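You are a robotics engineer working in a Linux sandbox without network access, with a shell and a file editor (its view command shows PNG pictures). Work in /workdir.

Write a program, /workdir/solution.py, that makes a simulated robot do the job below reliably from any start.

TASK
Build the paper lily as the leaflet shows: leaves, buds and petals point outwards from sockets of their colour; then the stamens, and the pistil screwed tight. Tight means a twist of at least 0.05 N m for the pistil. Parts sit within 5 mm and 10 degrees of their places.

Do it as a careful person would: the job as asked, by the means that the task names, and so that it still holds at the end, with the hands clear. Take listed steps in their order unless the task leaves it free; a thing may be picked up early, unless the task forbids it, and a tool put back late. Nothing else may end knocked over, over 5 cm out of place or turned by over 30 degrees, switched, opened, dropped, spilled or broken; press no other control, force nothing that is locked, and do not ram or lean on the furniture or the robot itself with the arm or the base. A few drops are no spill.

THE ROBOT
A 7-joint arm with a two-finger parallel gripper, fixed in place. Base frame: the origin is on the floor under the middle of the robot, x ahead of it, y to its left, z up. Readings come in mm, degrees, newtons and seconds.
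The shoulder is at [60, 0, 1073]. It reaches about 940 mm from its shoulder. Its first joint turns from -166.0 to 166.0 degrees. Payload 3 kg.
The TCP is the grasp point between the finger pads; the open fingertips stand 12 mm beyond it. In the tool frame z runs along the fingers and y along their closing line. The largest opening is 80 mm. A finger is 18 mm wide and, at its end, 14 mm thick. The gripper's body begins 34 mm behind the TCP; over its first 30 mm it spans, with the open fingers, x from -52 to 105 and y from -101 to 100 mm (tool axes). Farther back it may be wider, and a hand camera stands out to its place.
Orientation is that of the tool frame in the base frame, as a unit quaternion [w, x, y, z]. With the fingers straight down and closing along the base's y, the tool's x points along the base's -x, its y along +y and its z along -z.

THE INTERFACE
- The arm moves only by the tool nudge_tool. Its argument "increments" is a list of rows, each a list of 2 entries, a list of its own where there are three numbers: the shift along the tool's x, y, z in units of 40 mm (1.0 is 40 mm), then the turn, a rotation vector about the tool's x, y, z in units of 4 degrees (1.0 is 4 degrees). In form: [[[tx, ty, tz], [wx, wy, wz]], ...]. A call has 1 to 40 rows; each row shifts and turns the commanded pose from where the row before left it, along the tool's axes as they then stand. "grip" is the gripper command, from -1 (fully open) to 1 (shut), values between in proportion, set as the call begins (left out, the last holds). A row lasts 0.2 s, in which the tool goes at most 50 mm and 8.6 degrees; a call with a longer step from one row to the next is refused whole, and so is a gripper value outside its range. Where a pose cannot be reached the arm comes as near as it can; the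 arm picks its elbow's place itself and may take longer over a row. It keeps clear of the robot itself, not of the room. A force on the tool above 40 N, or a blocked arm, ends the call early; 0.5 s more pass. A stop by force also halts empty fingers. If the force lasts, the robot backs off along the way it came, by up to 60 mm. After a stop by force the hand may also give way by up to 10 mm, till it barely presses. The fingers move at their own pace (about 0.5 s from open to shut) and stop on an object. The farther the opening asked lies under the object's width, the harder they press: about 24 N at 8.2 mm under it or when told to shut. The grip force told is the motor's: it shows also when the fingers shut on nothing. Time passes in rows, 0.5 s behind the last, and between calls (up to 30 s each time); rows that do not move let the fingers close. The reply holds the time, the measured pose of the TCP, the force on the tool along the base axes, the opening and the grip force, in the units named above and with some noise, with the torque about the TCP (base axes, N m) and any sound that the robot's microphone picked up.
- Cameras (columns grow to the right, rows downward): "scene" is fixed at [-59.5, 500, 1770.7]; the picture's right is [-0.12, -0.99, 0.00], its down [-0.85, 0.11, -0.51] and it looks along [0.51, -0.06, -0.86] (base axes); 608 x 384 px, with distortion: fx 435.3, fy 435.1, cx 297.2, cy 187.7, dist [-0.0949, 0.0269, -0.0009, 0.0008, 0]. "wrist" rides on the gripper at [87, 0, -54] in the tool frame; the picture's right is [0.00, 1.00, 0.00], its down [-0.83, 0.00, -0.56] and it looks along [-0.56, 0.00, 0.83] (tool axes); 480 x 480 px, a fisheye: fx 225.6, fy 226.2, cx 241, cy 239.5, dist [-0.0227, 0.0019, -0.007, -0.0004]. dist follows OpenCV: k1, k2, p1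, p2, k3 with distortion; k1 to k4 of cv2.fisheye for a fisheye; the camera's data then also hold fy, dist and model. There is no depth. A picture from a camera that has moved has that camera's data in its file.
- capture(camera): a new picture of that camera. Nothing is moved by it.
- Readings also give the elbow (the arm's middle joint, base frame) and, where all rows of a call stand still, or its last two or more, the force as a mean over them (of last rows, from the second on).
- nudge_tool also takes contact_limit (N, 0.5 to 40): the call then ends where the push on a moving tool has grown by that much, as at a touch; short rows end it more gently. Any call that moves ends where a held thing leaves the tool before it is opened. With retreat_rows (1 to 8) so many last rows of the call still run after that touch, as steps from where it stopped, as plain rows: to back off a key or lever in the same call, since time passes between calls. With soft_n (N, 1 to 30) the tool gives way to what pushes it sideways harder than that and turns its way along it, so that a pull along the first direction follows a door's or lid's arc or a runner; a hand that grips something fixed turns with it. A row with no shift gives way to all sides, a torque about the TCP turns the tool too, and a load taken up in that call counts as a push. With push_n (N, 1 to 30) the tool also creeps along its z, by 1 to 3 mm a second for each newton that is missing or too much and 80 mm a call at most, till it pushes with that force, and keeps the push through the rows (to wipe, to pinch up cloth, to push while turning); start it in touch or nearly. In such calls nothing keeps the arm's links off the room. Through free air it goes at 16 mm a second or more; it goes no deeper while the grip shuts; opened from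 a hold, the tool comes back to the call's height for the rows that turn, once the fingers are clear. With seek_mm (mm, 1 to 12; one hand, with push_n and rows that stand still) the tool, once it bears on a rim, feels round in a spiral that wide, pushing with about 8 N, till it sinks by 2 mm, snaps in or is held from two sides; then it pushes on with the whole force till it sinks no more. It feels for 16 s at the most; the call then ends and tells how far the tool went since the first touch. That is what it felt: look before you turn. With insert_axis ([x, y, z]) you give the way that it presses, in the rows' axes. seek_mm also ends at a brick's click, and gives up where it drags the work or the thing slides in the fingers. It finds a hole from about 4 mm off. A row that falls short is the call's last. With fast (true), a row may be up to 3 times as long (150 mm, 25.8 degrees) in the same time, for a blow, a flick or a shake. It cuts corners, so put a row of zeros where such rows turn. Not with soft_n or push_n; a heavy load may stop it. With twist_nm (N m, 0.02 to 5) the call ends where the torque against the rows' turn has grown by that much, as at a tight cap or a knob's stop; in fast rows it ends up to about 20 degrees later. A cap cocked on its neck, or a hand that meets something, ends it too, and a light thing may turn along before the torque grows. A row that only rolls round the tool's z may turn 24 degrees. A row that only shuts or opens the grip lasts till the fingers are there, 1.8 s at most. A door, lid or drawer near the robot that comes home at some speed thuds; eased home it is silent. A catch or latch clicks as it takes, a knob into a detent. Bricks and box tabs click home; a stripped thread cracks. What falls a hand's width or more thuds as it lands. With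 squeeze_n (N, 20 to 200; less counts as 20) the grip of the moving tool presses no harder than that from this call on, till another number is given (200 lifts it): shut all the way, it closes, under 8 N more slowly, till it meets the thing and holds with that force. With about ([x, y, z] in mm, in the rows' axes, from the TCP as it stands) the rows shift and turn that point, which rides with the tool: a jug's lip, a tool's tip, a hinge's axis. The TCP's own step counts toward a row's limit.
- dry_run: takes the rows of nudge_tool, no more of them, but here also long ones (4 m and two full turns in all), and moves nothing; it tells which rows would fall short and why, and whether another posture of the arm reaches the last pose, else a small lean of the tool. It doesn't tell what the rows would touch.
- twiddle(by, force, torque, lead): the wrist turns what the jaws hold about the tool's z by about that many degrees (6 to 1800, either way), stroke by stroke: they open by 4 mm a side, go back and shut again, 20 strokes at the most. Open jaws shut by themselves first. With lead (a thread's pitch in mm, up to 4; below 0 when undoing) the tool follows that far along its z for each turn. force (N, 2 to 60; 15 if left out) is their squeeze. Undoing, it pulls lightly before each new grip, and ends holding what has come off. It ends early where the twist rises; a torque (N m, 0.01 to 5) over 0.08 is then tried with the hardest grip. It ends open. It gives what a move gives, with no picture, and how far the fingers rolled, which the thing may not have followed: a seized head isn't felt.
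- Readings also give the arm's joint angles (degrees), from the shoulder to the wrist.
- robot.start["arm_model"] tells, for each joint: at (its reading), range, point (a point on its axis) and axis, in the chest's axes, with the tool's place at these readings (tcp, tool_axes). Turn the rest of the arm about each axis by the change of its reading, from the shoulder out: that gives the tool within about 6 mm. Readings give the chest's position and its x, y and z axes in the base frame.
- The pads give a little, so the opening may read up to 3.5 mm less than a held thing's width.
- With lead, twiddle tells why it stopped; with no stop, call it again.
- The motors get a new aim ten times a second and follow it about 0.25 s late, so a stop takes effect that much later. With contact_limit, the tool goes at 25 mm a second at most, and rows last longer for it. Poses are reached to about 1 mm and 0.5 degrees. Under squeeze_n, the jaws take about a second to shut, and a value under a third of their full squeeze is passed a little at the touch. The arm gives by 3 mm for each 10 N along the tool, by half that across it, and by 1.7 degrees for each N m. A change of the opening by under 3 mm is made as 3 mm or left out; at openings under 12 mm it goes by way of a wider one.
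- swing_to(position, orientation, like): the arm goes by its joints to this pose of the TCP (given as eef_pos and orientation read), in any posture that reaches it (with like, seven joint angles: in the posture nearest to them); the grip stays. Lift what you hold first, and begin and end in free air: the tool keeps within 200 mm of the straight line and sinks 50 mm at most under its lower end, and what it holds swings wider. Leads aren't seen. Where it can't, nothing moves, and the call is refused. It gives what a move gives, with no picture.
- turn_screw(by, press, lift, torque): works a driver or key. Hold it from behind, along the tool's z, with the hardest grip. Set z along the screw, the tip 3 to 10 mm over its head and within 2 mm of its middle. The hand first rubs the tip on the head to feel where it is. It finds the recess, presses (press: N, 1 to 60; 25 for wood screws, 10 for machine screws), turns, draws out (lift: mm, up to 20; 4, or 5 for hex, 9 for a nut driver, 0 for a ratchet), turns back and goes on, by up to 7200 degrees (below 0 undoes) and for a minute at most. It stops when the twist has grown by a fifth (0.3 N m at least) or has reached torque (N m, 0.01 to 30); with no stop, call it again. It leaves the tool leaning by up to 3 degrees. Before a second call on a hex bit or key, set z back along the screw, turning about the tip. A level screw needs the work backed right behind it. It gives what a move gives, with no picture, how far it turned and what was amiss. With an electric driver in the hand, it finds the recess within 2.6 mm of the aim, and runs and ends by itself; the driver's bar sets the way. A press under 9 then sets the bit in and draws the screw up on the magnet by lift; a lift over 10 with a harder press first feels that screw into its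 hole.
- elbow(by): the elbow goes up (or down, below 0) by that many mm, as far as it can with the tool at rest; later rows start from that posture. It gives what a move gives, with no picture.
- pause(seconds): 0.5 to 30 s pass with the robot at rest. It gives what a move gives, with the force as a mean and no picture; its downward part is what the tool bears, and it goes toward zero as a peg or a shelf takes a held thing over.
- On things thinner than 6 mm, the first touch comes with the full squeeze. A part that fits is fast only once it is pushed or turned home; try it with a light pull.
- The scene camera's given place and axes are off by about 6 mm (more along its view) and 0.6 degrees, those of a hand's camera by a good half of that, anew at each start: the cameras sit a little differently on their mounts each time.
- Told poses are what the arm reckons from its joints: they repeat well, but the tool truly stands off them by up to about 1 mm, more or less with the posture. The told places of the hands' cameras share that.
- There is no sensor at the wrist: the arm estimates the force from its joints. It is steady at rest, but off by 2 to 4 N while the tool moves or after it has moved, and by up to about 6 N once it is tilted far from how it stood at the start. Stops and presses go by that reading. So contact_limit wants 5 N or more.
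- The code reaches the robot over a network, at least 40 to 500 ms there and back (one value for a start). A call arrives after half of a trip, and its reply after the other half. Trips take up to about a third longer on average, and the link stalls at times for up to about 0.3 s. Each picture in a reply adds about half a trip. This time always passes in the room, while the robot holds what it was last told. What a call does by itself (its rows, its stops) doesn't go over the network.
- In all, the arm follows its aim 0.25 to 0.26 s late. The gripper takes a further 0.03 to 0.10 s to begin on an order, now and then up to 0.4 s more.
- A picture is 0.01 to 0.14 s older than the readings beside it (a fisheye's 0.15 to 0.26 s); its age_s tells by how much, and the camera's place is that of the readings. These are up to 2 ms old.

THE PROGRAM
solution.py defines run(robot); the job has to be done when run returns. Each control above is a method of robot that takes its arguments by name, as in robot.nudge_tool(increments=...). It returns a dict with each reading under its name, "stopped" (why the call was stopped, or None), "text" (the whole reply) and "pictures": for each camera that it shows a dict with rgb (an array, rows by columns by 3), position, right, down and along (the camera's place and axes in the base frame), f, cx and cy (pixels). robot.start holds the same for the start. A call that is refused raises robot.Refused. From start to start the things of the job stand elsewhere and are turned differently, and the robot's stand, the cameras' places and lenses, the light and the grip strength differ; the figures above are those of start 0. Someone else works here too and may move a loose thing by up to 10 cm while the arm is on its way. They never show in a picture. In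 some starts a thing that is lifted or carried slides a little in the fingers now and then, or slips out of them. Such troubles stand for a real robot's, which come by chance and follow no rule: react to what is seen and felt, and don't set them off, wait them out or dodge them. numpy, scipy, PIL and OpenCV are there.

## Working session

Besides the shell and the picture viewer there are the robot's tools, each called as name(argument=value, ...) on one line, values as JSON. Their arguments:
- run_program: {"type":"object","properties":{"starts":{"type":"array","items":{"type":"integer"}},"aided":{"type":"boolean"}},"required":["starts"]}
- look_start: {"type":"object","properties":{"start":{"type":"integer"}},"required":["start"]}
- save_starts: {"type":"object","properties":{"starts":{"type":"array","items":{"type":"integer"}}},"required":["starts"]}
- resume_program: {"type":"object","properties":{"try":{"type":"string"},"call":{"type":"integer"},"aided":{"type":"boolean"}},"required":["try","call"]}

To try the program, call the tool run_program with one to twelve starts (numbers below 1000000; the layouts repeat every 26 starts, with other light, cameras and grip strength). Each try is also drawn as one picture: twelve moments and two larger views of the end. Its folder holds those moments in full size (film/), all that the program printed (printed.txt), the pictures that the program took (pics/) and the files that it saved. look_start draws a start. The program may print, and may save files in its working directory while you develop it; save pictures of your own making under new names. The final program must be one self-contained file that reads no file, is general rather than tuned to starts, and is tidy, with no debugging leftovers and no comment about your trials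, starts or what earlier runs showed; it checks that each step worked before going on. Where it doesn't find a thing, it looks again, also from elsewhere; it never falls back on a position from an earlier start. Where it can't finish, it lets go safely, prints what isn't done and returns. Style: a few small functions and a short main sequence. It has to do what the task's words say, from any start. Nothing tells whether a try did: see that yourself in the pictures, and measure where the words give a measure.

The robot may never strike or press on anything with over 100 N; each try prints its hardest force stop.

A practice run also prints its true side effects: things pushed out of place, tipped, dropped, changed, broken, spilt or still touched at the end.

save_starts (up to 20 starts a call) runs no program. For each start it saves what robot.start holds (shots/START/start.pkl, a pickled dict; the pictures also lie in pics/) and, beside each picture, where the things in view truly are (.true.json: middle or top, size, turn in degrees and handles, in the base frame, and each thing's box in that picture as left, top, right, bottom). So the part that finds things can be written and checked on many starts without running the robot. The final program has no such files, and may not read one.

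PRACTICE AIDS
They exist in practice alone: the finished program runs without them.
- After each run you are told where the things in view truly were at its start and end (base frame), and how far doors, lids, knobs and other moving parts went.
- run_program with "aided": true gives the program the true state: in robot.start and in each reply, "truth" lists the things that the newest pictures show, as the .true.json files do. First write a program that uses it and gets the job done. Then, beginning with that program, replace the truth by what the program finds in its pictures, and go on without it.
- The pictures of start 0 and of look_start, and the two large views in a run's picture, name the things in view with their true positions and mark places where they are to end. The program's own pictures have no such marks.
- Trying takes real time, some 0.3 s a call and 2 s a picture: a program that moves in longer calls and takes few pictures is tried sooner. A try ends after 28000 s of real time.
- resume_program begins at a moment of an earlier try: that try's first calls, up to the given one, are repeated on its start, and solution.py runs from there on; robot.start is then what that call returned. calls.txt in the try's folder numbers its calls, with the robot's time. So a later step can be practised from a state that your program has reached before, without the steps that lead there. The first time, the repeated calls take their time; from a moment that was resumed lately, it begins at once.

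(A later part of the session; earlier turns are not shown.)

```bash
cd /workdir; cat src/p5_scene.py; cat src/p0_head.py
```

```text
# ---------------------------------------------------------------- what is known of the table

class Scene:
    def __init__(self, joints):
        self.joints, self.top, self.stand = joints, None, None
        self.furniture, self.loose, self.mounted = [], [], []

    @property
    def boards(self):
        return [thing for thing in self.furniture if thing.shape is BOARD]

    def things(self, *without):
        every = [self.stand, *self.furniture, *self.loose, *self.mounted]
        return [thing for thing in every if thing and thing not in without]

    def cloud(self, *without):
        return np.vstack([np.zeros(3)] + [thing.skin for thing in self.things(*without)])

    def missing(self, shape):
        return len(SEATS[shape]) - sum(part.shape is shape for part in self.mounted)

    def spare(self, shape):
        return [part for part in self.loose if part.shape is shape]

    def flower(self):
        """The stand and what is mounted on it, as one shape."""
        groups = [(colour, [apply(inverse(self.stand.pose) @ thing.pose, piece) for piece in pieces])
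                  for thing in (self.stand, *self.mounted) for colour, pieces in thing.shape.layers]
        return Shape("flower", *sorted(groups, key=lambda group: np.vstack(group[1])[:, 2].mean()))

    def move_stand(self, pose):
        change = pose @ inverse(self.stand.pose)
        for thing in (self.stand, *self.mounted):
            thing.pose = change @ thing.pose

    def follow(self, views, spot):
        """Measures the stand and the boards anew if they are next to a spot; what is on them goes along."""
        if np.linalg.norm((spot - self.stand.middle)[:2]) < 130:
            pose, quality = track(self.flower(), self.stand.pose, views, (2, 2, 0.1, 0.02, 0.02, 2))
            if quality > 0.45:
                self.move_stand(pose)
                self.review(views)
        for board in self.boards:
            if gap_in_plan(spot[None], board.skin) < 90:
                pose, quality = track(BOARD, board.pose, views, FLAT)
                change = pose @ inverse(board.pose) if quality > 0.4 else np.eye(4)
                for thing in [thing for thing in self.furniture if (abs(apply(inverse(board.pose), thing.middle)) < 110).all()]:
                    thing.pose = change @ thing.pose

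    def review(self, views):
        """Counts mounted parts as loose again whose colour is missing where they should show."""
        for part in list(self.mounted):
            cover = [thing for thing in (self.stand, *self.mounted) if thing is not part]
            if agreement(part.shape, part.pose[None], [view.behind(*cover) for view in views])[0] < -0.12:
                self.mounted.remove(part)
                self.loose.append(part)

    def places(self, shape):
        """The free poses on the stand that are meant for a shape."""
        yaws = range(0, 360, 60) if shape in (STAMENS, PISTIL) else [0]
        poses = [self.stand.pose @ seat @ turn(Z, yaw) for seat in SEATS[shape] for yaw in yaws]
        return [pose for pose in poses if all(apart(pose, part.pose)[0] > 7 for part in self.mounted)]

    def finished(self, shapes):
        """The surface of the parts of some shapes, as they will sit on the stand."""
        return np.vstack([np.zeros(3)] + [apply(self.stand.pose @ seat, shape.skin)
                                          for shape in shapes for seat in SEATS[shape]])

    def sits(self, part):
        """Whether a part is in one of its places."""
        if part.shape in (STAMENS, PISTIL):
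            return tilt(part.pose) < 8 and apart(part.pose, self.places(part.shape)[0])[0] < 4.5
        return any((apart(part.pose, pose) < (3.5, 8.5)).all() for pose in self.places(part.shape))

    def mount(self, part):
        place = min(self.places(part.shape), key=lambda pose: apart(part.pose, pose)[0])
        part.pose = placed(part.pose, place[:3, 3])
        self.loose.remove(part)
        self.mounted.append(part)

    def source(self, part):
        return Site(part.shape, part.pose, self.cloud(part), self.joints)

    def seats(self, part, shape=None):
        """The sites on the stand that are meant for a part, or for parts of another shape."""
        cloud = self.cloud(part)
        return [Site(part.shape, pose, cloud, self.joints, self.stand) for pose in self.places(shape or part.shape)]

    def holders(self, part):
        """The sites in the empty holders on the boards."""
        cloud = self.cloud(part)
        others = cKDTree(self.cloud(part, *self.furniture[1:]))
        for holder, yaw in product(self.furniture, range(0, 360, 90)):
            pose = holder.pose @ turn(Z, yaw)
            if holder.shape is HOLDER and others.query(apply(pose, part.shape.corners))[0].min() > 12:
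                yield Site(part.shape, pose, cloud, self.joints, holder, 0.5 + apart(pose, part.pose)[0] / 500)

    def spots(self, cloud):
        """A few roomy places on the table, within easy reach and away from the flower."""
        free = self.top & (np.linalg.norm((FLOOR_PLAN - self.stand.pose[:3, 3])[..., :2], axis=-1) > 190)
        free[cell_of(cloud)] = False
        merit = np.minimum(ndimage.distance_transform_edt(free) * CELL, 90) - 0.3 * np.maximum(
            abs(radius(FLOOR_PLAN) - 560) - 90, 0) - 200 * ~footprint(FLOOR_PLAN[self.top], -90)
        for _ in range(3):
            spot = FLOOR_PLAN[peak(merit)]
            merit[footprint(spot[None], 80)] = -np.inf
            yield spot

    def rests(self, part):
        """Sites on the table for a part: as it lies best, just as it is, or on its tip so that it falls upright."""
        shape, cloud = part.shape, self.cloud(part)
        plan, places = cKDTree(cloud[:, :2]), list(product(self.spots(cloud), CHANCE.uniform(0, 60) + np.r_[:360:60]))

        def sites(attitude, cost):
            poses = (grounded(shape, shift(spot) @ turn(Z, yaw) @ attitude @ shift(-shape.middle)) for spot, yaw in places)
            return [Site(shape, pose, cloud, self.joints, cost=cost + apart(pose, part.pose)[0] / 1000)
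                    for pose in poses if plan.query(apply(pose, shape.corners)[:, :2])[0].min() > 12]
        yield from (upright := sites(turn(Y, RESTING[shape]), 1) if shape in RESTING else [])
        yield from (site for attitude in STEADY.get(shape, ()) for site in sites(attitude, 2))
        yield from sites(turn(Z, -azimuth(part.pose[:3, 0])) @ placed(part.pose, 0 * Z), 4 if shape in RESTING else 15)
        tip = shape.corners[shape.corners[:, 0].argmax()]
        for angle, site in product((40, 62), upright):
            pose = grounded(shape, site.pose @ pivoted(tip, Y, angle))
            yield Site(shape, pose, cloud, self.joints, cost=site.cost + 4 + angle / 20, end=site)

    def stops(self, part):
        """Sites where a part can be put down for a new grip. A bud stands up only in the socket of a petal."""
        if part.shape is BUD:
            yield from self.seats(part, RED) + self.seats(part, PINK)
        if part.shape in RESTING:
            yield from self.holders(part)
            upright = turn(Z, azimuth(part.pose[:3, 0])) @ turn(Y, RESTING[part.shape])
            pose, cloud = grounded(part.shape, placed(upright, part.pose[:3, 3])), self.cloud(part)
            corners = apply(pose, part.shape.corners)
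            if gap_in_plan(corners, cloud) > 8 and footprint(FLOOR_PLAN[self.top], -25)[cell_of(corners)].all():
                yield Site(part.shape, pose, cloud, self.joints, cost=0.5)
        yield from self.rests(part)
"""Builds the paper lily. Lengths are in mm, angles in degrees, poses are 4 x 4 matrices."""
from contextlib import suppress
from copy import copy
from dataclasses import dataclass, field, replace
from functools import cached_property, lru_cache
from itertools import chain, product

import cv2
import numpy as np
from scipy import ndimage
from scipy.spatial import ConvexHull, cKDTree
from scipy.spatial.transform import Rotation

TABLE = 740.0
SHOULDER = np.array([60.0, 0.0, 1073.0])
MAST = np.array([-160.0, 165.0])  # the pole on the robot's plate
X, Y, Z = np.eye(3)
CHANCE = np.random.default_rng(0)  # makes a second try differ from the first


class Trouble(Exception):
    """A step did not work out; the caller looks again and retries."""


# ---------------------------------------------------------------- poses

def unit(vector):
    return np.asarray(vector, float) / np.linalg.norm(vector)


def shift(*offset):
    pose = np.eye(4)
    pose[:3, 3] = np.hstack(offset)
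    return pose


def turn(axis, angle):
    pose = np.eye(4)
    pose[:3, :3] = cv2.Rodrigues(np.radians(angle) * np.asarray(axis, float))[0]
    return pose


def apply(pose, points):
    return np.asarray(points) @ pose[:3, :3].T + pose[:3, 3]


def inverse(pose):
    return np.linalg.inv(pose)


def placed(pose, position):
    """The orientation of a pose at another position."""
    return shift(np.asarray(position) - pose[:3, 3]) @ pose


def twisted(pose, twist):
    """A pose shifted by twist[:3] and turned about its own origin by twist[3:]."""
    return placed(turn(twist[3:], 1) @ pose, pose[:3, 3] + twist[:3])


def pivoted(pivot, axis, angle):
    """A turn about an axis through a point."""
    return shift(pivot) @ turn(axis, angle) @ shift(-pivot)


def difference(pose, other):
    """The twist that takes a pose to another."""
    rotation = Rotation.from_matrix(other[:3, :3] @ pose[:3, :3].T)
    return np.r_[other[:3, 3] - pose[:3, 3], rotation.as_rotvec(degrees=True)]


def apart(pose, other):
    """Distance and angle between two poses."""
    return np.linalg.norm(difference(pose, other).reshape(2, 3), axis=1)


def tilt(pose):
    return np.degrees(np.arccos(np.clip(pose[2, 2], -1, 1)))


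def azimuth(vector):
    return np.degrees(np.arctan2(vector[1], vector[0]))


def heading(angle):
    return turn(Z, angle)[:3, 0]


def radius(position):
    return np.linalg.norm((position - SHOULDER)[..., :2], axis=-1)


def downward(camera_side, lean=0.0):
    """A tool that points down, leaning its fingers towards the camera's side."""
    return turn(Z, camera_side) @ turn(Y, -lean) @ turn(X, 180)
```

```bash
cd /workdir; cat src/p2_vision.py
```

```text
# ---------------------------------------------------------------- pictures

# Typical values of log(blue / green) and log(red / green) under white light.
HUES = {"table": [(0.11, -0.13), (0.0, -0.13)], "white": [(0, 0), (-0.08, 0.04)],
        "wood": [(-0.2, 0.05), (-0.22, 0.16), (-0.38, 0.2)], "yellow": [(-0.5, 0.03), (-0.7, 0.1)],
        "green": [(-0.55, -0.4), (-0.3, -0.3)], "lime": [(-0.38, -0.13), (-0.22, -0.12)],
        "pink": [(0.11, 0.11), (0.18, 0.35), (0, 0.25)], "red": [(0.22, 0.7), (0, 0.6)],
        "orange": [(-0.42, 0.45), (-0.25, 0.35)]}
# How far each hue speaks for a colour.
COLOURS = {"table": {"table": 1}, "wood": {"wood": 1}, "stone": {"white": 1}, "crimson": {"red": 1},
           "orange": {"orange": 1, "pink": 0.8, "red": 0.6, "wood": 0.3}, "green": {"green": 1, "lime": 0.8}, "lime": {"lime": 1, "green": 0.9, "yellow": 0.4},
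           "yellow": {"yellow": 1, "lime": 0.4}, "pink": {"pink": 1, "white": 0.5},
           "red": {"red": 1, "pink": 0.6, "white": 0.35}, "blush": {"pink": 1, "red": -2}}


@lru_cache
def palette(colour):
    """How much each chroma looks like a colour, as a table."""
    chromas = np.moveaxis(np.mgrid[-64:64, -64:64], 0, -1) / 50
    nearness = {name: sum(np.exp(-((chromas - hue) ** 2).sum(-1) / 0.007) for hue in hues)
                for name, hues in HUES.items()}
    likeness = sum(share * nearness[name] for name, share in COLOURS[colour].items()) / sum(nearness.values())
    return likeness.astype(np.float32)


def lookup(layer, pixels):
    flat = np.float32(pixels).reshape(-1, pixels.shape[-2], 2)
    return cv2.remap(layer, flat, None, cv2.INTER_LINEAR).reshape(pixels.shape[:-1] + layer.shape[2:])


class Camera:
    """The fisheye on the wrist."""
    NEAREST = 21  # it shows nothing that is closer

    def __init__(self, picture, tool):
        self.focus, self.centre = np.array([[picture["f"], picture["fy"]], [picture["cx"], picture["cy"]]])
        self.lens = [*picture["dist"][::-1], 1]
        told = shift(picture["position"])
        told[:3, :3] = Rotation.from_matrix(np.c_[picture["right"], picture["down"], picture["along"]]).as_matrix()
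        self.mount = inverse(tool) @ told
        white = np.median(picture["rgb"][420:460, 200:280], axis=(0, 1))  # the gripper's body
        self.gain = np.float32(white[1] / white)
        rows, columns = np.indices(picture["rgb"].shape[:2])
        self.open = np.float32(np.hypot(columns - self.centre[0], rows - self.centre[1]) < self.focus[0])

    def pixels(self, points):
        """Where points in the camera's frame show."""
        across = np.hypot(points[..., 0], points[..., 1]) + 1e-9
        angle = np.minimum(np.arctan2(across, points[..., 2]), 1.5)
        return points[..., :2] * (angle * np.polyval(self.lens, angle ** 2) / across)[..., None] * self.focus + self.centre

    def outline(self, shape, pose):
        """Points on the borders between a shape's colours: their places on it, normals and colours."""
        pixels = self.pixels(apply(pose, shape.corners))
        fine = (pixels - pixels.min(0) + 4) * 3
        drawing = np.zeros(np.int32(fine.max(0)[::-1] + 13), np.uint8)
        sides, first = [], 0
        for index, piece in enumerate(shape.pieces):
            hull = first + cv2.convexHull(np.float32(fine[first:first + len(piece)]), returnPoints=False)[:, 0]
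            cv2.fillConvexPoly(drawing, np.int32(fine[hull] * 16), int(shape.groups[index]), 8, 4)
            sides.append(np.c_[hull, np.roll(hull, -1), np.full(len(hull), index)])
            first += len(piece)
        starts, ends, owners = np.vstack(sides).T
        runs = fine[ends] - fine[starts]
        lengths = np.linalg.norm(runs, axis=1) + 1e-9
        marks = np.arange(1, lengths.sum(), 5)
        side = np.searchsorted(np.cumsum(lengths), marks)
        share = (1 - (np.cumsum(lengths)[side] - marks) / lengths[side])[:, None]
        normals = runs[side, ::-1] * (1, -1) / lengths[side, None]
        probes = np.int32(fine[starts[side]] + runs[side] * share + np.multiply.outer([-3, -1, 2, 6], normals) + 0.5)
        inside = drawing[probes[..., 1], probes[..., 0]] == shape.groups[owners[side]]
        points = shape.corners[starts[side]] * (1 - share) + shape.corners[ends[side]] * share
        keep = inside[0] & inside[1] & ~inside[2] & ~inside[3] & (apply(pose, points)[:, 2] > self.NEAREST)
        return points[keep], normals[keep], shape.colours[owners[side]][keep]


class View:
    """A picture with the pose of the tool that took it."""

    def __init__(self, camera, rgb, tool, opening):
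        self.camera, self.tool, self.opening = camera, tool, opening
        image = rgb * camera.gain
        self.image = np.where(rgb > 250, np.maximum(image, image[..., 1:2]), image)
        logs = np.log(cv2.GaussianBlur(self.image, (0, 0), 0.7) + 12)
        self.chroma = np.uint8(np.clip((logs[..., [2, 0]] - logs[..., 1:2]) * 50 + 64.5, 0, 127))
        self.layers = {"dark": np.clip((160 - self.image.mean(-1)) / 120, 0, 1)}
        self.unexplained = camera.open.copy()
        self.depth = np.full_like(camera.open, 9999)  # how far off the things are that are known to be in view

    @cached_property
    def visible(self):
        mask = self.camera.open.copy()
        self.blot(mask, screen(self.opening), self.tool)
        return mask

    def pose(self, mount=None):
        return self.tool @ (self.camera.mount if mount is None else mount)

    def pixels(self, points):
        return self.camera.pixels(apply(inverse(self.pose()), points))

    def blot(self, mask, pieces, pose):
        """Clears what these pieces cover in a mask."""
        for piece in pieces:
            hull = cv2.convexHull(np.int32(self.pixels(apply(pose, piece)) + 0.5))
            cv2.fillConvexPoly(mask, hull, 0)
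            cv2.polylines(mask, [hull], True, 0, 2)

    def behind(self, *things):
        """This view, for measuring what some things may partly hide."""
        points = apply(inverse(self.pose()), np.vstack([thing.skin for thing in things] + [-Z]))
        columns, rows = np.int32(self.camera.pixels(points) + 0.5).clip(0, len(self.depth) - 1).T
        view, depth = copy(self), np.full_like(self.depth, 9999)
        np.minimum.at(depth, (rows, columns), np.float32(np.linalg.norm(points, axis=1)))
        view.depth = np.minimum(self.depth, cv2.erode(depth, np.ones((7, 7))))
        return view

    def shows(self, points, pixels):
        """How far points in the camera's frame are in plain view."""
        return lookup(self.visible, pixels) * (lookup(self.depth, pixels) > np.linalg.norm(points, axis=-1) - 6)

    def layer(self, colour):
        if colour not in self.layers:
            self.layers[colour] = palette(colour)[self.chroma[..., 0], self.chroma[..., 1]]
        return self.layers[colour]

    def edges(self, shape, pose, reach):
        """For points on a shape's outline, the edge within reach: points, normals, edge pixels and weights."""
        points, normals, colours = self.camera.outline(shape, pose)
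        pixels = self.camera.pixels(apply(pose, points))
        if len(points) and shape.name != "pads":
            keep = self.shows(apply(pose, points), pixels) > 0.99
            points, normals, colours, pixels = points[keep], normals[keep], colours[keep], pixels[keep]
        if not len(points):
            return points, normals, pixels, np.zeros(0)
        steps = np.arange(-reach - 2.5, reach + 2.6, 0.5)
        lines = pixels[:, None] + normals[:, None] * steps[:, None]
        image, likeness = lookup(self.image, lines), np.zeros(lines.shape[:2])
        for colour in set(colours):
            likeness[colours == colour] = lookup(self.layer(colour), lines[colours == colour])
        slope = np.linalg.norm(image[:, 6:-4] - image[:, 4:-6], axis=2)
        drop = np.clip((likeness[:, :-10] + likeness[:, 2:-8] - likeness[:, 8:-2] - likeness[:, 10:]) / 1.2, 0.02, 1)
        merit = slope * drop * np.exp(-0.5 * (steps[5:-5] / reach) ** 2)
        rows, best = np.arange(len(points)), merit.argmax(1)
        for _ in range(2):
            best = np.clip(best, 1, slope.shape[1] - 2)
            before, top, after = (slope[rows, best + step] for step in (-1, 0, 1))
            offset = steps[5:-5][best] + np.clip((before - after) / np.minimum(before - 2 * top + after, -1e-6) / 4, -1, 1)
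            best = best + np.argmax([before, top, after], 0) - 1
        return points, normals, pixels + normals * offset[:, None], np.clip(merit.max(1) / 10, 0, 1)


# ---------------------------------------------------------------- fitting shapes to pictures

def align(scene, doubt, reaches):
    """Finds the unknowns with which the outlines lie on the edges, and the share of outline that does.

    scene(unknowns) lists (view, shape, pose in the camera); doubt tells how far each unknown may be from 0.
    """
    unknowns = np.zeros(len(doubt))
    for reach in reaches:
        found = [view.edges(shape, pose, reach) for view, shape, pose in scene(unknowns)]
        sure = np.concatenate([weights for *_, weights in found])
        share = np.concatenate([np.full(len(weights), 25 / max(len(weights), 25)) for *_, weights in found])

        def misses(values):
            return np.concatenate([((view.camera.pixels(apply(pose, points)) - targets) * normals).sum(1)
                                   for (view, _, pose), (points, normals, targets, _) in zip(scene(values), found)])

        miss = misses(unknowns)
        slopes = np.transpose([misses(unknowns + step) - miss for step in np.diag(doubt) / 1000]) * 1000
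        change, noise = np.zeros(len(doubt)), 0.25 * reach
        for _ in range(4):
            weighted = slopes.T * sure * share / (noise ** 2 + (miss + slopes @ change) ** 2)
            change = -np.linalg.solve(weighted @ slopes + np.eye(len(doubt)), weighted @ miss + unknowns / doubt)
        unknowns = unknowns + change * doubt
    return unknowns, (sure / (1 + misses(unknowns) ** 4)).sum() / max(len(sure), 30)


WIDE = (16, 12, 8, 5, 3, 2, 1.5)  # reaches, in pixels, for an outline that may be far off


def refine(shape, pose, views, doubt=(6, 10), reaches=(6, 4, 3, 2, 1.5), held=False):
    """The pose near a given one that fits the views best, and how well it does.

    A held part's pose is in the tool frame, and it turns about the pads.
    """
    pivot = shift(7 * Z if held else pose[:3, 3])

    def moved(twist):
        return twisted(pivot, twist) @ inverse(pivot) @ pose

    def scene(twist):
        return [(view, shape, inverse(view.camera.mount if held else view.pose()) @ moved(twist)) for view in views]
    twist, quality = align(scene, np.repeat(doubt, 6 // len(doubt)), reaches)
    return moved(twist), quality


def track(shape, pose, views, doubt, held=False):
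    """The fit close to a known pose, unless one farther off is clearly better."""
    near = refine(shape, pose, views, doubt, (5, 3, 2, 1.5), held)
    far = refine(shape, pose, views, np.multiply(doubt, 6), WIDE, held)
    return far if far[1] > max(1.3 * near[1], 0.4) else near


def calibrate(camera, views, stand=None):
    """Finds how the camera really sits, from the pads and, if given, from the stand."""
    mount = camera.mount

    def scene(unknowns):
        moved = twisted(mount, unknowns[:6])
        seen = [(view, pads(view.opening), inverse(moved)) for view in views[:3]]
        return seen + [(view, STAND, inverse(view.pose(moved)) @ twisted(stand.pose, unknowns[6:]))
                       for view in views if stand]
    reaches = (5, 3, 2, 1.5, 1.5) if stand else WIDE
    unknowns, _ = align(scene, np.r_[4, 4, 4, 0.4, 0.4, 0.4, 4, 4, 1, 0.2, 0.2, 5], reaches)
    camera.mount = twisted(mount, unknowns[:6])
    if stand:
        stand.pose = twisted(stand.pose, unknowns[6:])


def agreement(shape, poses, views):
    """For many poses, the share of a shape that shows in its own colours, less the share that does not."""
    points, normals, colours = shape.probes
    total = 0
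    for view in views:
        local = inverse(view.pose()) @ poses
        spots = points @ local[:, :3, :3].transpose(0, 2, 1) + local[:, None, :3, 3]
        pixels = view.camera.pixels(spots)
        facing = abs(np.einsum("pnd,pd->pn", normals @ local[:, :3, :3].transpose(0, 2, 1), spots[:, 0]))
        area = facing / np.linalg.norm(spots[:, :1], axis=2) * view.shows(spots, pixels)
        for colour in set(colours):
            own = colours == colour
            total += (area[:, own] * (2 * lookup(view.layer(colour), pixels[:, own]) - 0.8)).sum(1)
    return total / len(views)


# What gives each part away: a patch's place on it, colour and size, and the heights at which it may be.
MARKS = {RED: ((50, 0, 22), "crimson", 12, (12, 24, 40)), PINK: ((50, 0, 18), "blush", 12, (12, 24, 40)),
         LEAF: ((54, 0, 18), "green", 12, (12, 24, 40)), BUD: ((55, 0, 24), "yellow", 8, (9, 20, 32, 45)),
         PISTIL: ((0, 0, 60), "lime", 3, (8, 17, 60, 70)), STAMENS: ((0, 0, 9), "lime", 3, (9, 18))}


def absurdity(shape, pose):
    """How much it speaks against a fit that it lies in the table."""
    return max(0, TABLE - 5 - apply(pose, shape.corners)[:, 2].min()) / 20


def search(shape, spot, views):
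    """The best pose of a part whose mark lies about a spot, in any attitude, and how well it fits."""
    random, from_mark = np.random.default_rng(0), shift(np.negative(MARKS[shape][0]))
    attitudes = list(product(range(0, 360, 15), (-15, 15), range(0, 360, 30)))
    poses = np.tile(shift(spot), (len(attitudes), 1, 1))
    poses[:, :3, :3] = Rotation.from_euler("ZYX", attitudes, degrees=True).as_matrix()
    poses = poses[np.argsort(-agreement(shape, poses @ from_mark, views))[:40]]
    for size in np.geomspace(1, 0.2, 9):
        trials = np.repeat(poses, 12, 0)
        noise = random.normal(size=(len(trials), 6)) * size * (np.arange(len(trials)) % 12 > 0)[:, None]
        trials[:, :3, :3] = Rotation.from_rotvec(noise[:, 3:] * 0.2).as_matrix() @ trials[:, :3, :3]
        trials[:, :3, 3] += noise[:, :3] * 4
        scores = agreement(shape, trials @ from_mark, views).reshape(-1, 12)
        poses = trials.reshape(-1, 12, 4, 4)[np.arange(len(scores)), scores.argmax(1)]
    starts = []
    for pose in poses[np.argsort(-scores.max(1))]:
        if len(starts) < 5 and all(apart(pose, other)[1] > 20 for other in starts):
            starts.append(pose)
    if shape in (STAMENS, PISTIL):
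        starts += [shift(spot) @ turn(Z, yaw) for yaw in (0, 20, 40)]
    poses, qualities = zip(*(refine(shape, pose @ from_mark, views, reaches=(4, 3, 2, 1.5)) for pose in starts))
    qualities = np.subtract(qualities, [absurdity(shape, pose) for pose in poses])
    best = np.argmax(qualities + agreement(shape, np.array(poses), views))
    return poses[best], qualities[best]


# ---------------------------------------------------------------- the table from above

CELL = 4
FLOOR_PLAN = np.moveaxis(np.mgrid[-200:1150:CELL, -450:1100:CELL, 0:1][..., 0], 0, -1).astype(float)


def plan_view(views, height, *colours):
    """Maps of how much the views agree on each colour at a height above the table."""
    totals, weights = 0, 1e-12
    for view in views:
        points = apply(inverse(view.pose()), FLOOR_PLAN + (TABLE + height) * Z)
        pixels = view.camera.pixels(points)
        weight = lookup(view.visible, pixels) / (points ** 2).sum(-1) ** 1.5
        totals = totals + weight * [lookup(view.layer(colour) * view.unexplained, pixels) for colour in colours]
        weights = weights + weight
    return totals / weights


def cell_of(points):
    cells = np.int32((points - FLOOR_PLAN[0, 0])[..., :2] / CELL + 0.5)
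    return tuple(np.clip(cells, 0, np.subtract(FLOOR_PLAN.shape[:2], 1)).T)


def footprint(points, margin):
    """The cells under the hull of some points, widened by a margin."""
    cells = np.zeros(FLOOR_PLAN.shape[:2], np.uint8)
    cv2.fillConvexPoly(cells, cv2.convexHull(np.int32((points - FLOOR_PLAN[0, 0])[:, 1::-1] / CELL + 0.5)), 1)
    if margin < 0:
        return ndimage.distance_transform_edt(cells) * CELL > -margin
    return ndimage.distance_transform_edt(1 - cells) * CELL <= margin


def peak(values):
    return np.unravel_index(values.argmax(), values.shape)


def scan(shape, contrast, yaws):
    """The flat pose in which a shape's rim has most contrast inside and least outside."""
    best, centre = [], np.array([70, 70])
    for yaw in yaws:
        corners = apply(turn(Z, yaw), shape.corners) + FLOOR_PLAN[tuple(centre)]
        inner, body, outer = (1.0 * footprint(corners, margin)[:141, :141] for margin in (-16, 0, 16))
        scores = cv2.filter2D(contrast, -1, 2 * body - inner - outer, borderType=cv2.BORDER_CONSTANT)
        best.append((scores.max(), yaw, peak(scores)))
    _, yaw, cell = max(best)
    return shift(FLOOR_PLAN[cell] + TABLE * Z) @ turn(Z, yaw)


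def nearest(views, spot, count=4):
    """The views that show a spot best."""
    def remoteness(view):
        hidden = 1 - lookup(view.visible, view.pixels(spot + box((-25, -25, 0), (25, 25, 0)))).mean()
        return np.linalg.norm(view.pose()[:3, 3] - spot) + 500 * hidden
    return sorted(views, key=remoteness)[:count]


def find_furniture(views):
    """The table top as a map, the leaflet and the boards."""
    table, white = plan_view(views, 0, "table", "stone")
    labels, _ = ndimage.label(ndimage.binary_opening(table > 0.6, iterations=3))
    top = footprint(FLOOR_PLAN[labels == np.bincount(labels[labels > 0]).argmax()], 0)
    leaflet, boards = Thing(EASEL, scan(LEAFLET, (white - table) * top, range(0, 180, 3))), []
    table, wood = plan_view(views, 10, "table", "wood")
    for _ in range(2):
        pose = scan(BOARD, (wood - table) * top, range(0, 180, 3))
        boards.append(Thing(BOARD, refine(BOARD, pose, nearest(views, pose[:3, 3]), FLAT)[0]))
        wood[footprint(boards[-1].skin, 0)] = 0
    return top, leaflet, boards


def find_stand(flower, views, area):
    """The pose of the stand, with all that is mounted on it, and how well it fits."""
    table, wood = plan_view(views, 22, "table", "wood")
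    pose = scan(STAND, (1 - 2 * table - wood) * area, [0])
    close = nearest(views, pose[:3, 3])
    fits = [refine(flower, pose @ turn(Z, yaw), close, (4, 4, 1, 0.1, 0.1, 15)) for yaw in range(0, 360, 30)]
    return max(fits, key=lambda fit: fit[1])


def find_holders(views, board):
    """The empty wooden sockets on a board, by their dark holes."""
    dark = plan_view(views, 20, "dark")[0]
    contrast = (dark - ndimage.median_filter(dark, 7)) * footprint(board.skin, -14)
    peaks = (contrast == ndimage.maximum_filter(contrast, 7)) & (contrast > 0.22)
    fits = [refine(HOLDER, placed(board.pose, spot + (TABLE + 24.1) * Z), nearest(views, spot + TABLE * Z),
                   (3, 3, 0.5, 0.01, 0.01, 0.01), (3, 2, 1.5)) for spot in FLOOR_PLAN[peaks]]
    return [Thing(HOLDER, pose) for pose, quality in fits if quality > 0.24]


def find_parts(shape, count, views, area, heights, known):
    """Up to so many more parts of one shape, with their marks at about these heights within an area of the map."""
    _, colour, size, _ = MARKS[shape]
    votes = np.array([ndimage.gaussian_filter(plan_view(views, height, colour)[0] * area, size / CELL)
                      for height in heights])
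    fits = []
    for _ in range(count + 4):
        level, *cell = peak(votes)
        if votes[level][tuple(cell)] < 0.08 or sum(quality > 0.75 for _, quality in fits) == count:
            break
        spot = FLOOR_PLAN[tuple(cell)] + (TABLE + heights[level]) * Z
        pose, quality = search(shape, spot, nearest(views, spot))
        votes[:, footprint(spot[None], 2 * size + 8)] = 0
        if quality > 0.25:
            fits.append((pose, quality))
        if quality > 0.5:
            votes[:, footprint(apply(pose, shape.corners), 8)] = 0
    parts = []
    for pose, _ in sorted(fits, key=lambda fit: -fit[1]):
        found = Thing(shape, pose)
        if len(parts) < count and all(np.linalg.norm(found.middle - part.middle) > 20 for part in parts + known):
            parts.append(found)
    for view, part in product(views, parts):
        view.blot(view.unexplained, shape.pieces, part.pose)
    return parts
```

```bash
cd /workdir; cat src/p3_arm.py src/p4_plan.py
```

```text
# ---------------------------------------------------------------- the arm

class Joints:
    """The arm's kinematics, to tell beforehand what it can reach and how it gets there."""

    def __init__(self, start):
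        model, chest = start["arm_model"], np.array(start["chest position"])
        self.zero = np.array(model["at"])
        self.low, self.high = np.array(model["range"], float).T
        self.low[3] = 28  # the elbow never locks straight
        self.points = model["point"] + chest
        self.axes = np.array([unit(axis) for axis in model["axis"]])
        self.tool = shift(model["tcp"] + chest)
        self.tool[:3, :3] = np.transpose(model["tool_axes"])

    def forward(self, angles):
        """Tool poses, joint positions and joint axes for rows of joint angles."""
        poses = np.tile(np.eye(4), (len(angles), 1, 1))
        points, axes = [], []
        for point, axis, angle in zip(self.points, self.axes, np.radians(angles - self.zero).T):
            points.append(poses[:, :3, :3] @ point + poses[:, :3, 3])
            axes.append(poses[:, :3, :3] @ axis)
            cross, angle = np.cross(np.eye(3), axis), angle[:, None, None]
            spin = np.eye(3) + np.sin(angle) * cross + (1 - np.cos(angle)) * cross @ cross
            poses[:, :3, :3] = poses[:, :3, :3] @ spin
            poses[:, :3, 3] = points[-1] - poses[:, :3, :3] @ point
        return poses @ self.tool, np.stack(points, 1), np.stack(axes, 1)

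    def solve(self, goal, near=None, margin=2):
        """Joint angles for a tool pose, close to the given ones if any and a margin off their limits, or None."""
        if stretch(goal) > 720:
            return None
        side = azimuth(goal[:3, 3] - SHOULDER)
        seeds = [[side, 25, 0, 100, wrist, 60, roll] for wrist in (-50, 0, 50) for roll in (-170, -45, 80)]
        angles = np.array(seeds if near is None else [near], float)
        free = np.ones(angles.shape)
        for step in range(45):
            poses, points, axes = self.forward(angles)
            spin = Rotation.from_matrix(goal[:3, :3] @ poses[:, :3, :3].transpose(0, 2, 1))
            error = np.hstack([(goal[:3, 3] - poses[:, :3, 3]) / 300, spin.as_rotvec()])[..., None]
            good = np.linalg.norm(error, axis=(1, 2)) < 0.003
            if good.any() and (step >= 20 or near is not None):
                angles = angles[good]
                return angles[np.argmin(abs(angles[:, 2]) + 0.3 * abs(angles[:, 4]) + 0.1 * abs(angles[:, 6] + 45))]
            slopes = np.concatenate([np.cross(axes, poses[:, None, :3, 3] - points) / 300, axes], 2) * free[..., None]
            back = slopes @ np.linalg.inv(slopes.transpose(0, 2, 1) @ slopes + 1e-3 * np.eye(6))
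            relax = -np.radians(angles * np.eye(7)[2])[..., None] * (0.2 if step < 15 and near is None else 0)
            change = np.degrees(back @ (error - slopes.transpose(0, 2, 1) @ relax) + relax)[..., 0]
            wanted = angles + change / np.maximum(1, abs(change).max(1, keepdims=True) / 25)
            angles = np.clip(wanted, self.low + margin, self.high - margin)
            free = np.where(angles == wanted, 1, 0.2)
        return None


def stretch(tool):
    """The least distance from the shoulder to the wrist for a tool pose; the arm spans 719 mm."""
    shoulder = apply(inverse(tool), SHOULDER) + 210 * Z
    return np.hypot(np.hypot(*shoulder[:2]) - 88, shoulder[2])


class Arm:
    """The robot's controls in terms of poses."""
    STILL = [[0, 0, 0], [0, 0, 0]]

    def __init__(self, robot):
        self.robot, self.reading = robot, robot.start
        self.joints = Joints(robot.start)
        self.camera = Camera(robot.start["pictures"]["wrist"], self.pose)
        self.aim = self.pose
        self.held = None  # a part, with its pose in the tool frame
        self.grasp = None  # that pose as it was measured after the part last moved in the fingers

    @property
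    def pose(self):
        pose = shift(self.reading["eef_pos"])
        pose[:3, :3] = Rotation.from_quat(np.roll(self.reading["orientation"], -1)).as_matrix()
        return pose

    @property
    def angles(self):
        return np.array(self.reading["joint angles"])

    @property
    def opening(self):
        return self.reading["opening"]

    def call(self, control, **arguments):
        try:
            self.reading = getattr(self.robot, control)(**arguments)
        except self.robot.Refused as refusal:
            raise Trouble(str(refusal)) from None
        if self.reading["stopped"]:
            self.aim = self.pose
        if self.held and self.opening < 3:
            raise Trouble(f"the {self.held.shape.name} slipped out of the fingers")
        return self.reading["stopped"]

    def glide(self, *goals, step=45.0, rest=0, **options):
        """Moves the tool along straight lines. Returns why it stopped short, or None."""
        rows = []
        for start, goal in zip((self.aim, *goals), goals):
            twist, (distance, angle) = difference(start, goal), apart(start, goal)
            count = int(max(distance / step, angle / min(8, step))) + 1
            for row in range(count):
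                axes = twisted(start, twist * row / count)[:3, :3]
                rows.append([(twist[:3] @ axes / count / 40).tolist(), (twist[3:] @ axes / count / 4).tolist()])
        rows += [self.STILL] * rest
        for first in range(0, len(rows), 40):
            self.aim = goal
            if stopped := self.call("nudge_tool", increments=rows[first:first + 40], **options):
                if "row's line" in stopped:
                    self.aim = twisted(start, twist * (difference(start, self.pose)[:3] @ twist[:3]) / distance ** 2)
                return stopped
            if "out of reach" in self.reading["text"]:
                self.aim = self.pose
                break
        if (apart(self.pose, goal) > (3, 2)).any():  # the arm may still be on its way
            self.call("nudge_tool", increments=[self.STILL] * 4)
        return "the arm fell short" if (apart(self.pose, goal) > (6, 4)).any() else None

    def go(self, *goals, **options):
        """A glide through free air, which has to arrive."""
        if stopped := self.glide(*goals, **options):
            raise Trouble(stopped)

    def settle(self, goal, **options):
        """Moves to a pose and takes out most of what the arm falls short by."""
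        self.go(goal, step=10, rest=2, **options)
        for _ in range(2):
            error = difference(self.pose, goal)
            if apart(self.pose, goal).max() > 0.55:
                self.aim = twisted(goal, -0.75 * error)
                self.go(goal, rest=2, **options)

    def swing(self, goal, angles):
        orientation = np.roll(Rotation.from_matrix(goal[:3, :3]).as_quat(), 1)
        if stopped := self.call("swing_to", position=goal[:3, 3].tolist(), orientation=orientation.tolist(),
                                like=angles.tolist()):
            raise Trouble(stopped)
        self.aim = goal

    def open(self, width):
        self.call("nudge_tool", increments=[self.STILL] * 2, grip=1 - min(width, 80) / 40)

    def shut(self, force):
        self.call("nudge_tool", increments=[self.STILL] * 2, grip=1, squeeze_n=force)

    def look(self):
        self.call("nudge_tool", increments=[self.STILL])
        return View(self.camera, self.robot.capture(camera="wrist")["pictures"]["wrist"]["rgb"], self.pose, self.opening)


# ---------------------------------------------------------------- grips

@dataclass(eq=False)
class Grip:
    """The tool's pose in a part's frame, the width between the pads, and how poor a choice it is."""
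    tool: np.ndarray
    width: float
    cost: float
    room: float = 13  # how much wider the fingers open to get round the part

    @property
    def opening(self):
        return self.width + self.room


def collar_grips(shape):
    """Pinches of the collar with a corner of the pads, which leave the blade untouched.

    The shallow ones stay above the rim of a socket; the rolled ones are for a part that lies on its side.
    """
    sheet = shape.skin[(shape.skin[:, 0] > 2) & (abs(shape.skin[:, :2]).max(1) > 4.4)]
    kinds = [(0, None, 13), (0, 9.2, 13)] + [(side * roll, depth, room) for side in (1, -1) for roll, depth, room in (
        (26, 9.2, 8), (30, 9.4, 6), (35, 9.8, 6), (40, 10.2, 6), (60, 6.3, 10), (75, 9.2, 10), (90, 9.2, 10), (110, 9.2, 10))]
    for (roll, depth, room), lean, side in product(kinds, range(-48, 49, 6), (0, 180)):
        depth = depth or 10.3 + max(lean / 20, -lean / 10)
        axes = turn(X, roll) @ turn(Y, lean) @ turn(Z, side) @ turn(X, 180)
        pinched = np.vstack(PEG if abs(roll) > 50 else PEG[1:]) @ axes[:3, :3]
        middle, width = (pinched.max(0) + pinched.min(0)) / 2, np.ptp(pinched[:, 1])
        outward = 1 if side == 0 else -1
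        x, y, z = (sheet @ axes[:3, :3] - middle * Y).T
        blade = np.min(outward * x[(abs(y) > width / 2 - 0.5) & (z + depth < 13.4)], initial=99)
        offset = max(np.clip(lean / 3, 0, 6), 10.4 - blade)
        tool = axes @ shift(-outward * offset, middle[1], -depth)
        blinding = max(0, 25 - np.linalg.norm(shape.skin - apply(tool, LENS), axis=1).min())
        if offset < 8.6 and depth < 12.3 and blinding < 10:
            cost = min(abs(roll) / 5, 3 + abs(roll) / 10) + 2 * max(0, depth - 9.2) + max(0, offset - 7) + abs(lean) / 40 + blinding / 4
            yield Grip(tool, width, cost, room)


def peg_grips():
    """Pinches of the peg alone, for a part that lies upside down."""
    for lean, side in product(range(-60, 61, 10), (0, 180)):
        axes = turn(Y, lean) @ turn(Z, side)
        depth = 13 - (PEG[1] @ axes[:3, 2]).min()
        yield Grip(axes @ shift((-9 * Z @ axes[:3, 0]), 0, -depth), 5.9, 12 + abs(lean) / 20)


def round_grips(shape):
    """Pinches across the anthers or the pistil's head; with a corner of the pads for a part that lies on its side."""
    height, depth, width = (49.7, 8, 46) if shape is STAMENS else (60.6, 6, 15.8)
    kinds = [(30, 0, depth, 0)] + ([(0, 0, depth, 4)] if shape is STAMENS else [(30, side, 8.5, 3) for side in (5, -5)])
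    for (first, offset, depth, cost), yaw, lean in product(kinds, range(0, 360, 60), range(-90, 91, 10)):
        axes = turn(Z, first + yaw) @ turn(Y, lean) @ turn(X, 180)
        yield Grip(shift(0, 0, height) @ axes @ shift(offset, 0, -depth), width, cost + abs(lean) / 10)


@lru_cache
def grips(shape):
    down = turn(X, 180)
    if shape is BUD:
        head = shift(52.5, 0, 23.3) @ turn(Y, -17.7)
        found = [Grip(head @ turn(X, spin) @ turn(Y, lean) @ turn(Z, side) @ down @ shift(0, 0, -7 - abs(lean) / 12),
                      17, 3 + abs(lean) / 15 + 3 * (side == 0) + 10 * np.cos(np.radians(spin)) ** 2)
                 for spin, lean, side in product(range(0, 360, 10), range(-45, 46, 15), (0, 180))]
        found += [replace(grip, cost=grip.cost + 3 * (grip.tool[0, 0] > 0))  # the head would be too near the lens
                  for grip in collar_grips(shape) if abs(grip.tool[1, 1]) > 0.99]
    elif shape in (STAMENS, PISTIL):
        found = round_grips(shape)
    else:
        found = [*collar_grips(shape), *peg_grips()]
    return sorted(found, key=lambda grip: grip.cost)


# ---------------------------------------------------------------- room for the hand

RELEASE = 5  # how much wider than a part the fingers open to let it go
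HOVER = 30  # how far back along the fingers the hand pauses before a grip and after it
REGRIP = 4  # the cost of putting a part down on the way


@lru_cache
def hand(opening):
    """The hand's blocks as (corners, bounding planes, distance to keep)."""
    blocks = [(corners, 1.0) for corners in fingers(opening)] + [(corners, 2.5) for corners in PALM]
    return [(corners, np.unique(ConvexHull(corners).equations.round(5), axis=0), keep) for corners, keep in blocks]


def slack(tool, opening, cloud, enough=15.0):
    """How much more room than it needs the hand has to the table and to a cloud of points."""
    blocks = hand(round(opening, 1))
    least = min([enough] + [(corners @ tool[2, :3]).min() + tool[2, 3] - TABLE - keep for corners, _, keep in blocks])
    if least < -1.5:
        return least
    x, y, z = local = tool[:3, :3].T @ (cloud - tool[:3, 3]).T
    for corners, planes, keep in blocks:
        low, high = corners.min(0) - least - keep, corners.max(0) + least + keep
        near = local[:, (z > low[2]) & (z < high[2]) & (x > low[0]) & (x < high[0]) & (y > low[1]) & (y < high[1])]
        if near.size:
            least = min(least, (planes[:, :3] @ near + planes[:, 3:]).max(0).min() - keep)
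    return least


def grounded(shape, pose):
    """A pose raised or lowered till the shape rests on the table."""
    return shift(0, 0, TABLE - apply(pose, shape.corners)[:, 2].min()) @ pose


def thinned(cloud, grain):
    return cloud[np.unique(np.floor(cloud / grain) @ (1, 1e3, 1e6), return_index=True)[1]]


def gap_in_plan(points, cloud):
    return cKDTree(cloud[:, :2]).query(points[:, :2])[0].min(initial=np.inf)


def forearm_clear(joints, angles, cloud, mast=160):
    spine = np.linspace(*joints.forward(angles[None])[1][0, [3, 5]], 8)
    high = cloud[cloud[:, 2] > spine[:, 2].min() - 75]
    return (spine[:, 2].min() > TABLE + 85 and np.linalg.norm(spine[:, :2] - MAST, axis=1).min() > mast
            and np.linalg.norm(high[:, None] - spine, axis=2).min(initial=99) > 75)


class Site:
    """A pose of a part, and what it costs to take it from there or to put it there with each grip."""

    def __init__(self, shape, pose, cloud, joints, socket=None, cost=0, end=None):
        self.shape, self.pose, self.joints, self.cost = shape, pose, joints, cost
        self.socket = socket  # the stand or the holder that takes the part here, if any
        self.seat = socket and inverse(socket.pose) @ pose
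        self.end = end or self  # the site to which a part falls that is let go here
        distance = np.linalg.norm(cloud - apply(pose, grips(shape)[0].tool[:3, 3]), axis=1)
        self.far = thinned(cloud[distance < 500], 12)
        self.others = np.vstack([cloud[distance < 50], thinned(cloud[(distance >= 50) & (distance < 300)], 4)])
        self.skin = apply(pose, shape.skin)
        self.all = np.vstack([self.others, self.skin])
        self.take, self.gap, self.effort = map(lru_cache(None), (self.take, self.gap, self.effort))

    @cached_property
    def covered(self):
        """Whether the part lies on the table under something that it would brush on its way up."""
        low, high = np.percentile(self.skin[:, 2], (0, 100))
        return low < TABLE + 15 and gap_in_plan(self.others[self.others[:, 2] > max(high, TABLE + 24)], self.skin) < 2

    def strain(self, grip):
        return max(0, abs(stretch(self.pose @ grip.tool) - 495) - 195) / 10

    def effort(self, grip):
        """How awkward it is for the arm to come from above and hold the hand there."""
        tool = self.pose @ grip.tool
        if any(slack(shift(0, 0, height) @ tool @ shift(0, 0, -back), grip.width, self.others, 0) < -1
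               for height, back in product(range(25, 200, 25), (0, HOVER))):
            return np.inf
        angles = self.joints.solve(tool, margin=8)
        if angles is None or abs(angles[2]) > 50 or not forearm_clear(self.joints, angles, self.far):
            return np.inf
        leeway = np.minimum(angles - self.joints.low, self.joints.high - angles)[4:].min()
        return abs(angles[2]) / 25 + max(0, 25 - leeway) / 15 + max(0, abs(angles[4]) - 60) / 60

    def take(self, grip):
        tool = self.pose @ grip.tool
        if tool[2, 2] > -0.5 or self.strain(grip) > 2.5 or self.covered:
            return np.inf
        room = slack(tool, grip.opening, self.all, 3)
        if room < -0.7 or slack(tool, grip.width, self.others, 0) < -0.7 or any(
                slack(tool @ shift(0, 0, -back), grip.opening, self.all, 0) < 0 for back in (12, HOVER)):
            return np.inf
        return (3 - room) / 2 + self.strain(grip) + 2 * (1 + tool[2, 2])

    def gap(self, grip):
        """How far above its place the part has to be let go, for the hand to fit."""
        most = 1.5 if self.shape in (STAMENS, PISTIL) else 7 if self.socket else 20
        lowest = -0.8 if self.socket else 0

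        def fits(height, back=0):
            tool = shift(0, 0, height) @ self.pose @ grip.tool @ shift(0, 0, -back)
            return slack(tool, grip.width + RELEASE, self.others, lowest) >= lowest
        if not (fits(most) and fits(most, 15) and fits(most, HOVER) and fits(most + 12) and fits(most + 35)):
            return np.inf
        low, high = -0.5, most
        while high - low > 0.3:
            low, high = (low, (low + high) / 2) if fits((low + high) / 2) else ((low + high) / 2, high)
        return max(high, 0)

    def put(self, grip):
        tool, squareness = self.pose @ grip.tool, abs(grip.tool[1, 1])
        if tool[2, 2] > 0.35 or self.strain(grip) > 2:
            return np.inf
        if self.socket and (grip.tool[2, 2] > 0.35 or self.shape in RESTING and squareness < 0.7):  # the peg is covered
            return np.inf
        gap = self.gap(grip)
        if self.socket:
            return self.cost + gap / 4 + 1.5 * max(0, gap - 5) + self.strain(grip)
        topples = self.shape in RESTING and squareness < 0.98 and tilt(self.pose) < 25
        return self.cost + gap / 4 + 6 * topples + self.strain(grip)


@dataclass
class Move:
    cost: float = np.inf
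    grip: Grip = None
    target: Site = None


def best_move(source, targets, choice, limit=np.inf):
    """The best way to bring a part from one site to any of some others, with a choice of grips."""
    best = Move(limit)
    for grip in choice:
        if grip.cost < best.cost and grip.cost + source.take(grip) < best.cost:
            for target in targets:
                cost = grip.cost + source.take(grip)
                cost += target.put(grip) if cost + target.cost < best.cost else np.inf
                cost += source.effort(grip) if cost < best.cost else np.inf
                cost += target.effort(grip) if cost < best.cost else np.inf
                if cost < best.cost:
                    best = Move(cost, grip, target)
    return best


def first_move(source, seats, stops, choice):
    """The first move of the best way to a seat: straight there, or by a stop where the grip is changed."""
    best, every = best_move(source, seats, choice), grips(source.shape)
    least = min([20] + [grip.cost + seat.put(grip) for grip in every if grip.cost < 6 for seat in seats])
    for stop in stops if best.cost > REGRIP + least + 2 else ():
        first = best_move(source, [stop], choice, best.cost - REGRIP - least - 2)
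        if first.grip:
            first.cost += REGRIP + best_move(stop.end, seats, every, 30).cost
            best = min(best, first, key=lambda move: move.cost)
    return best
```

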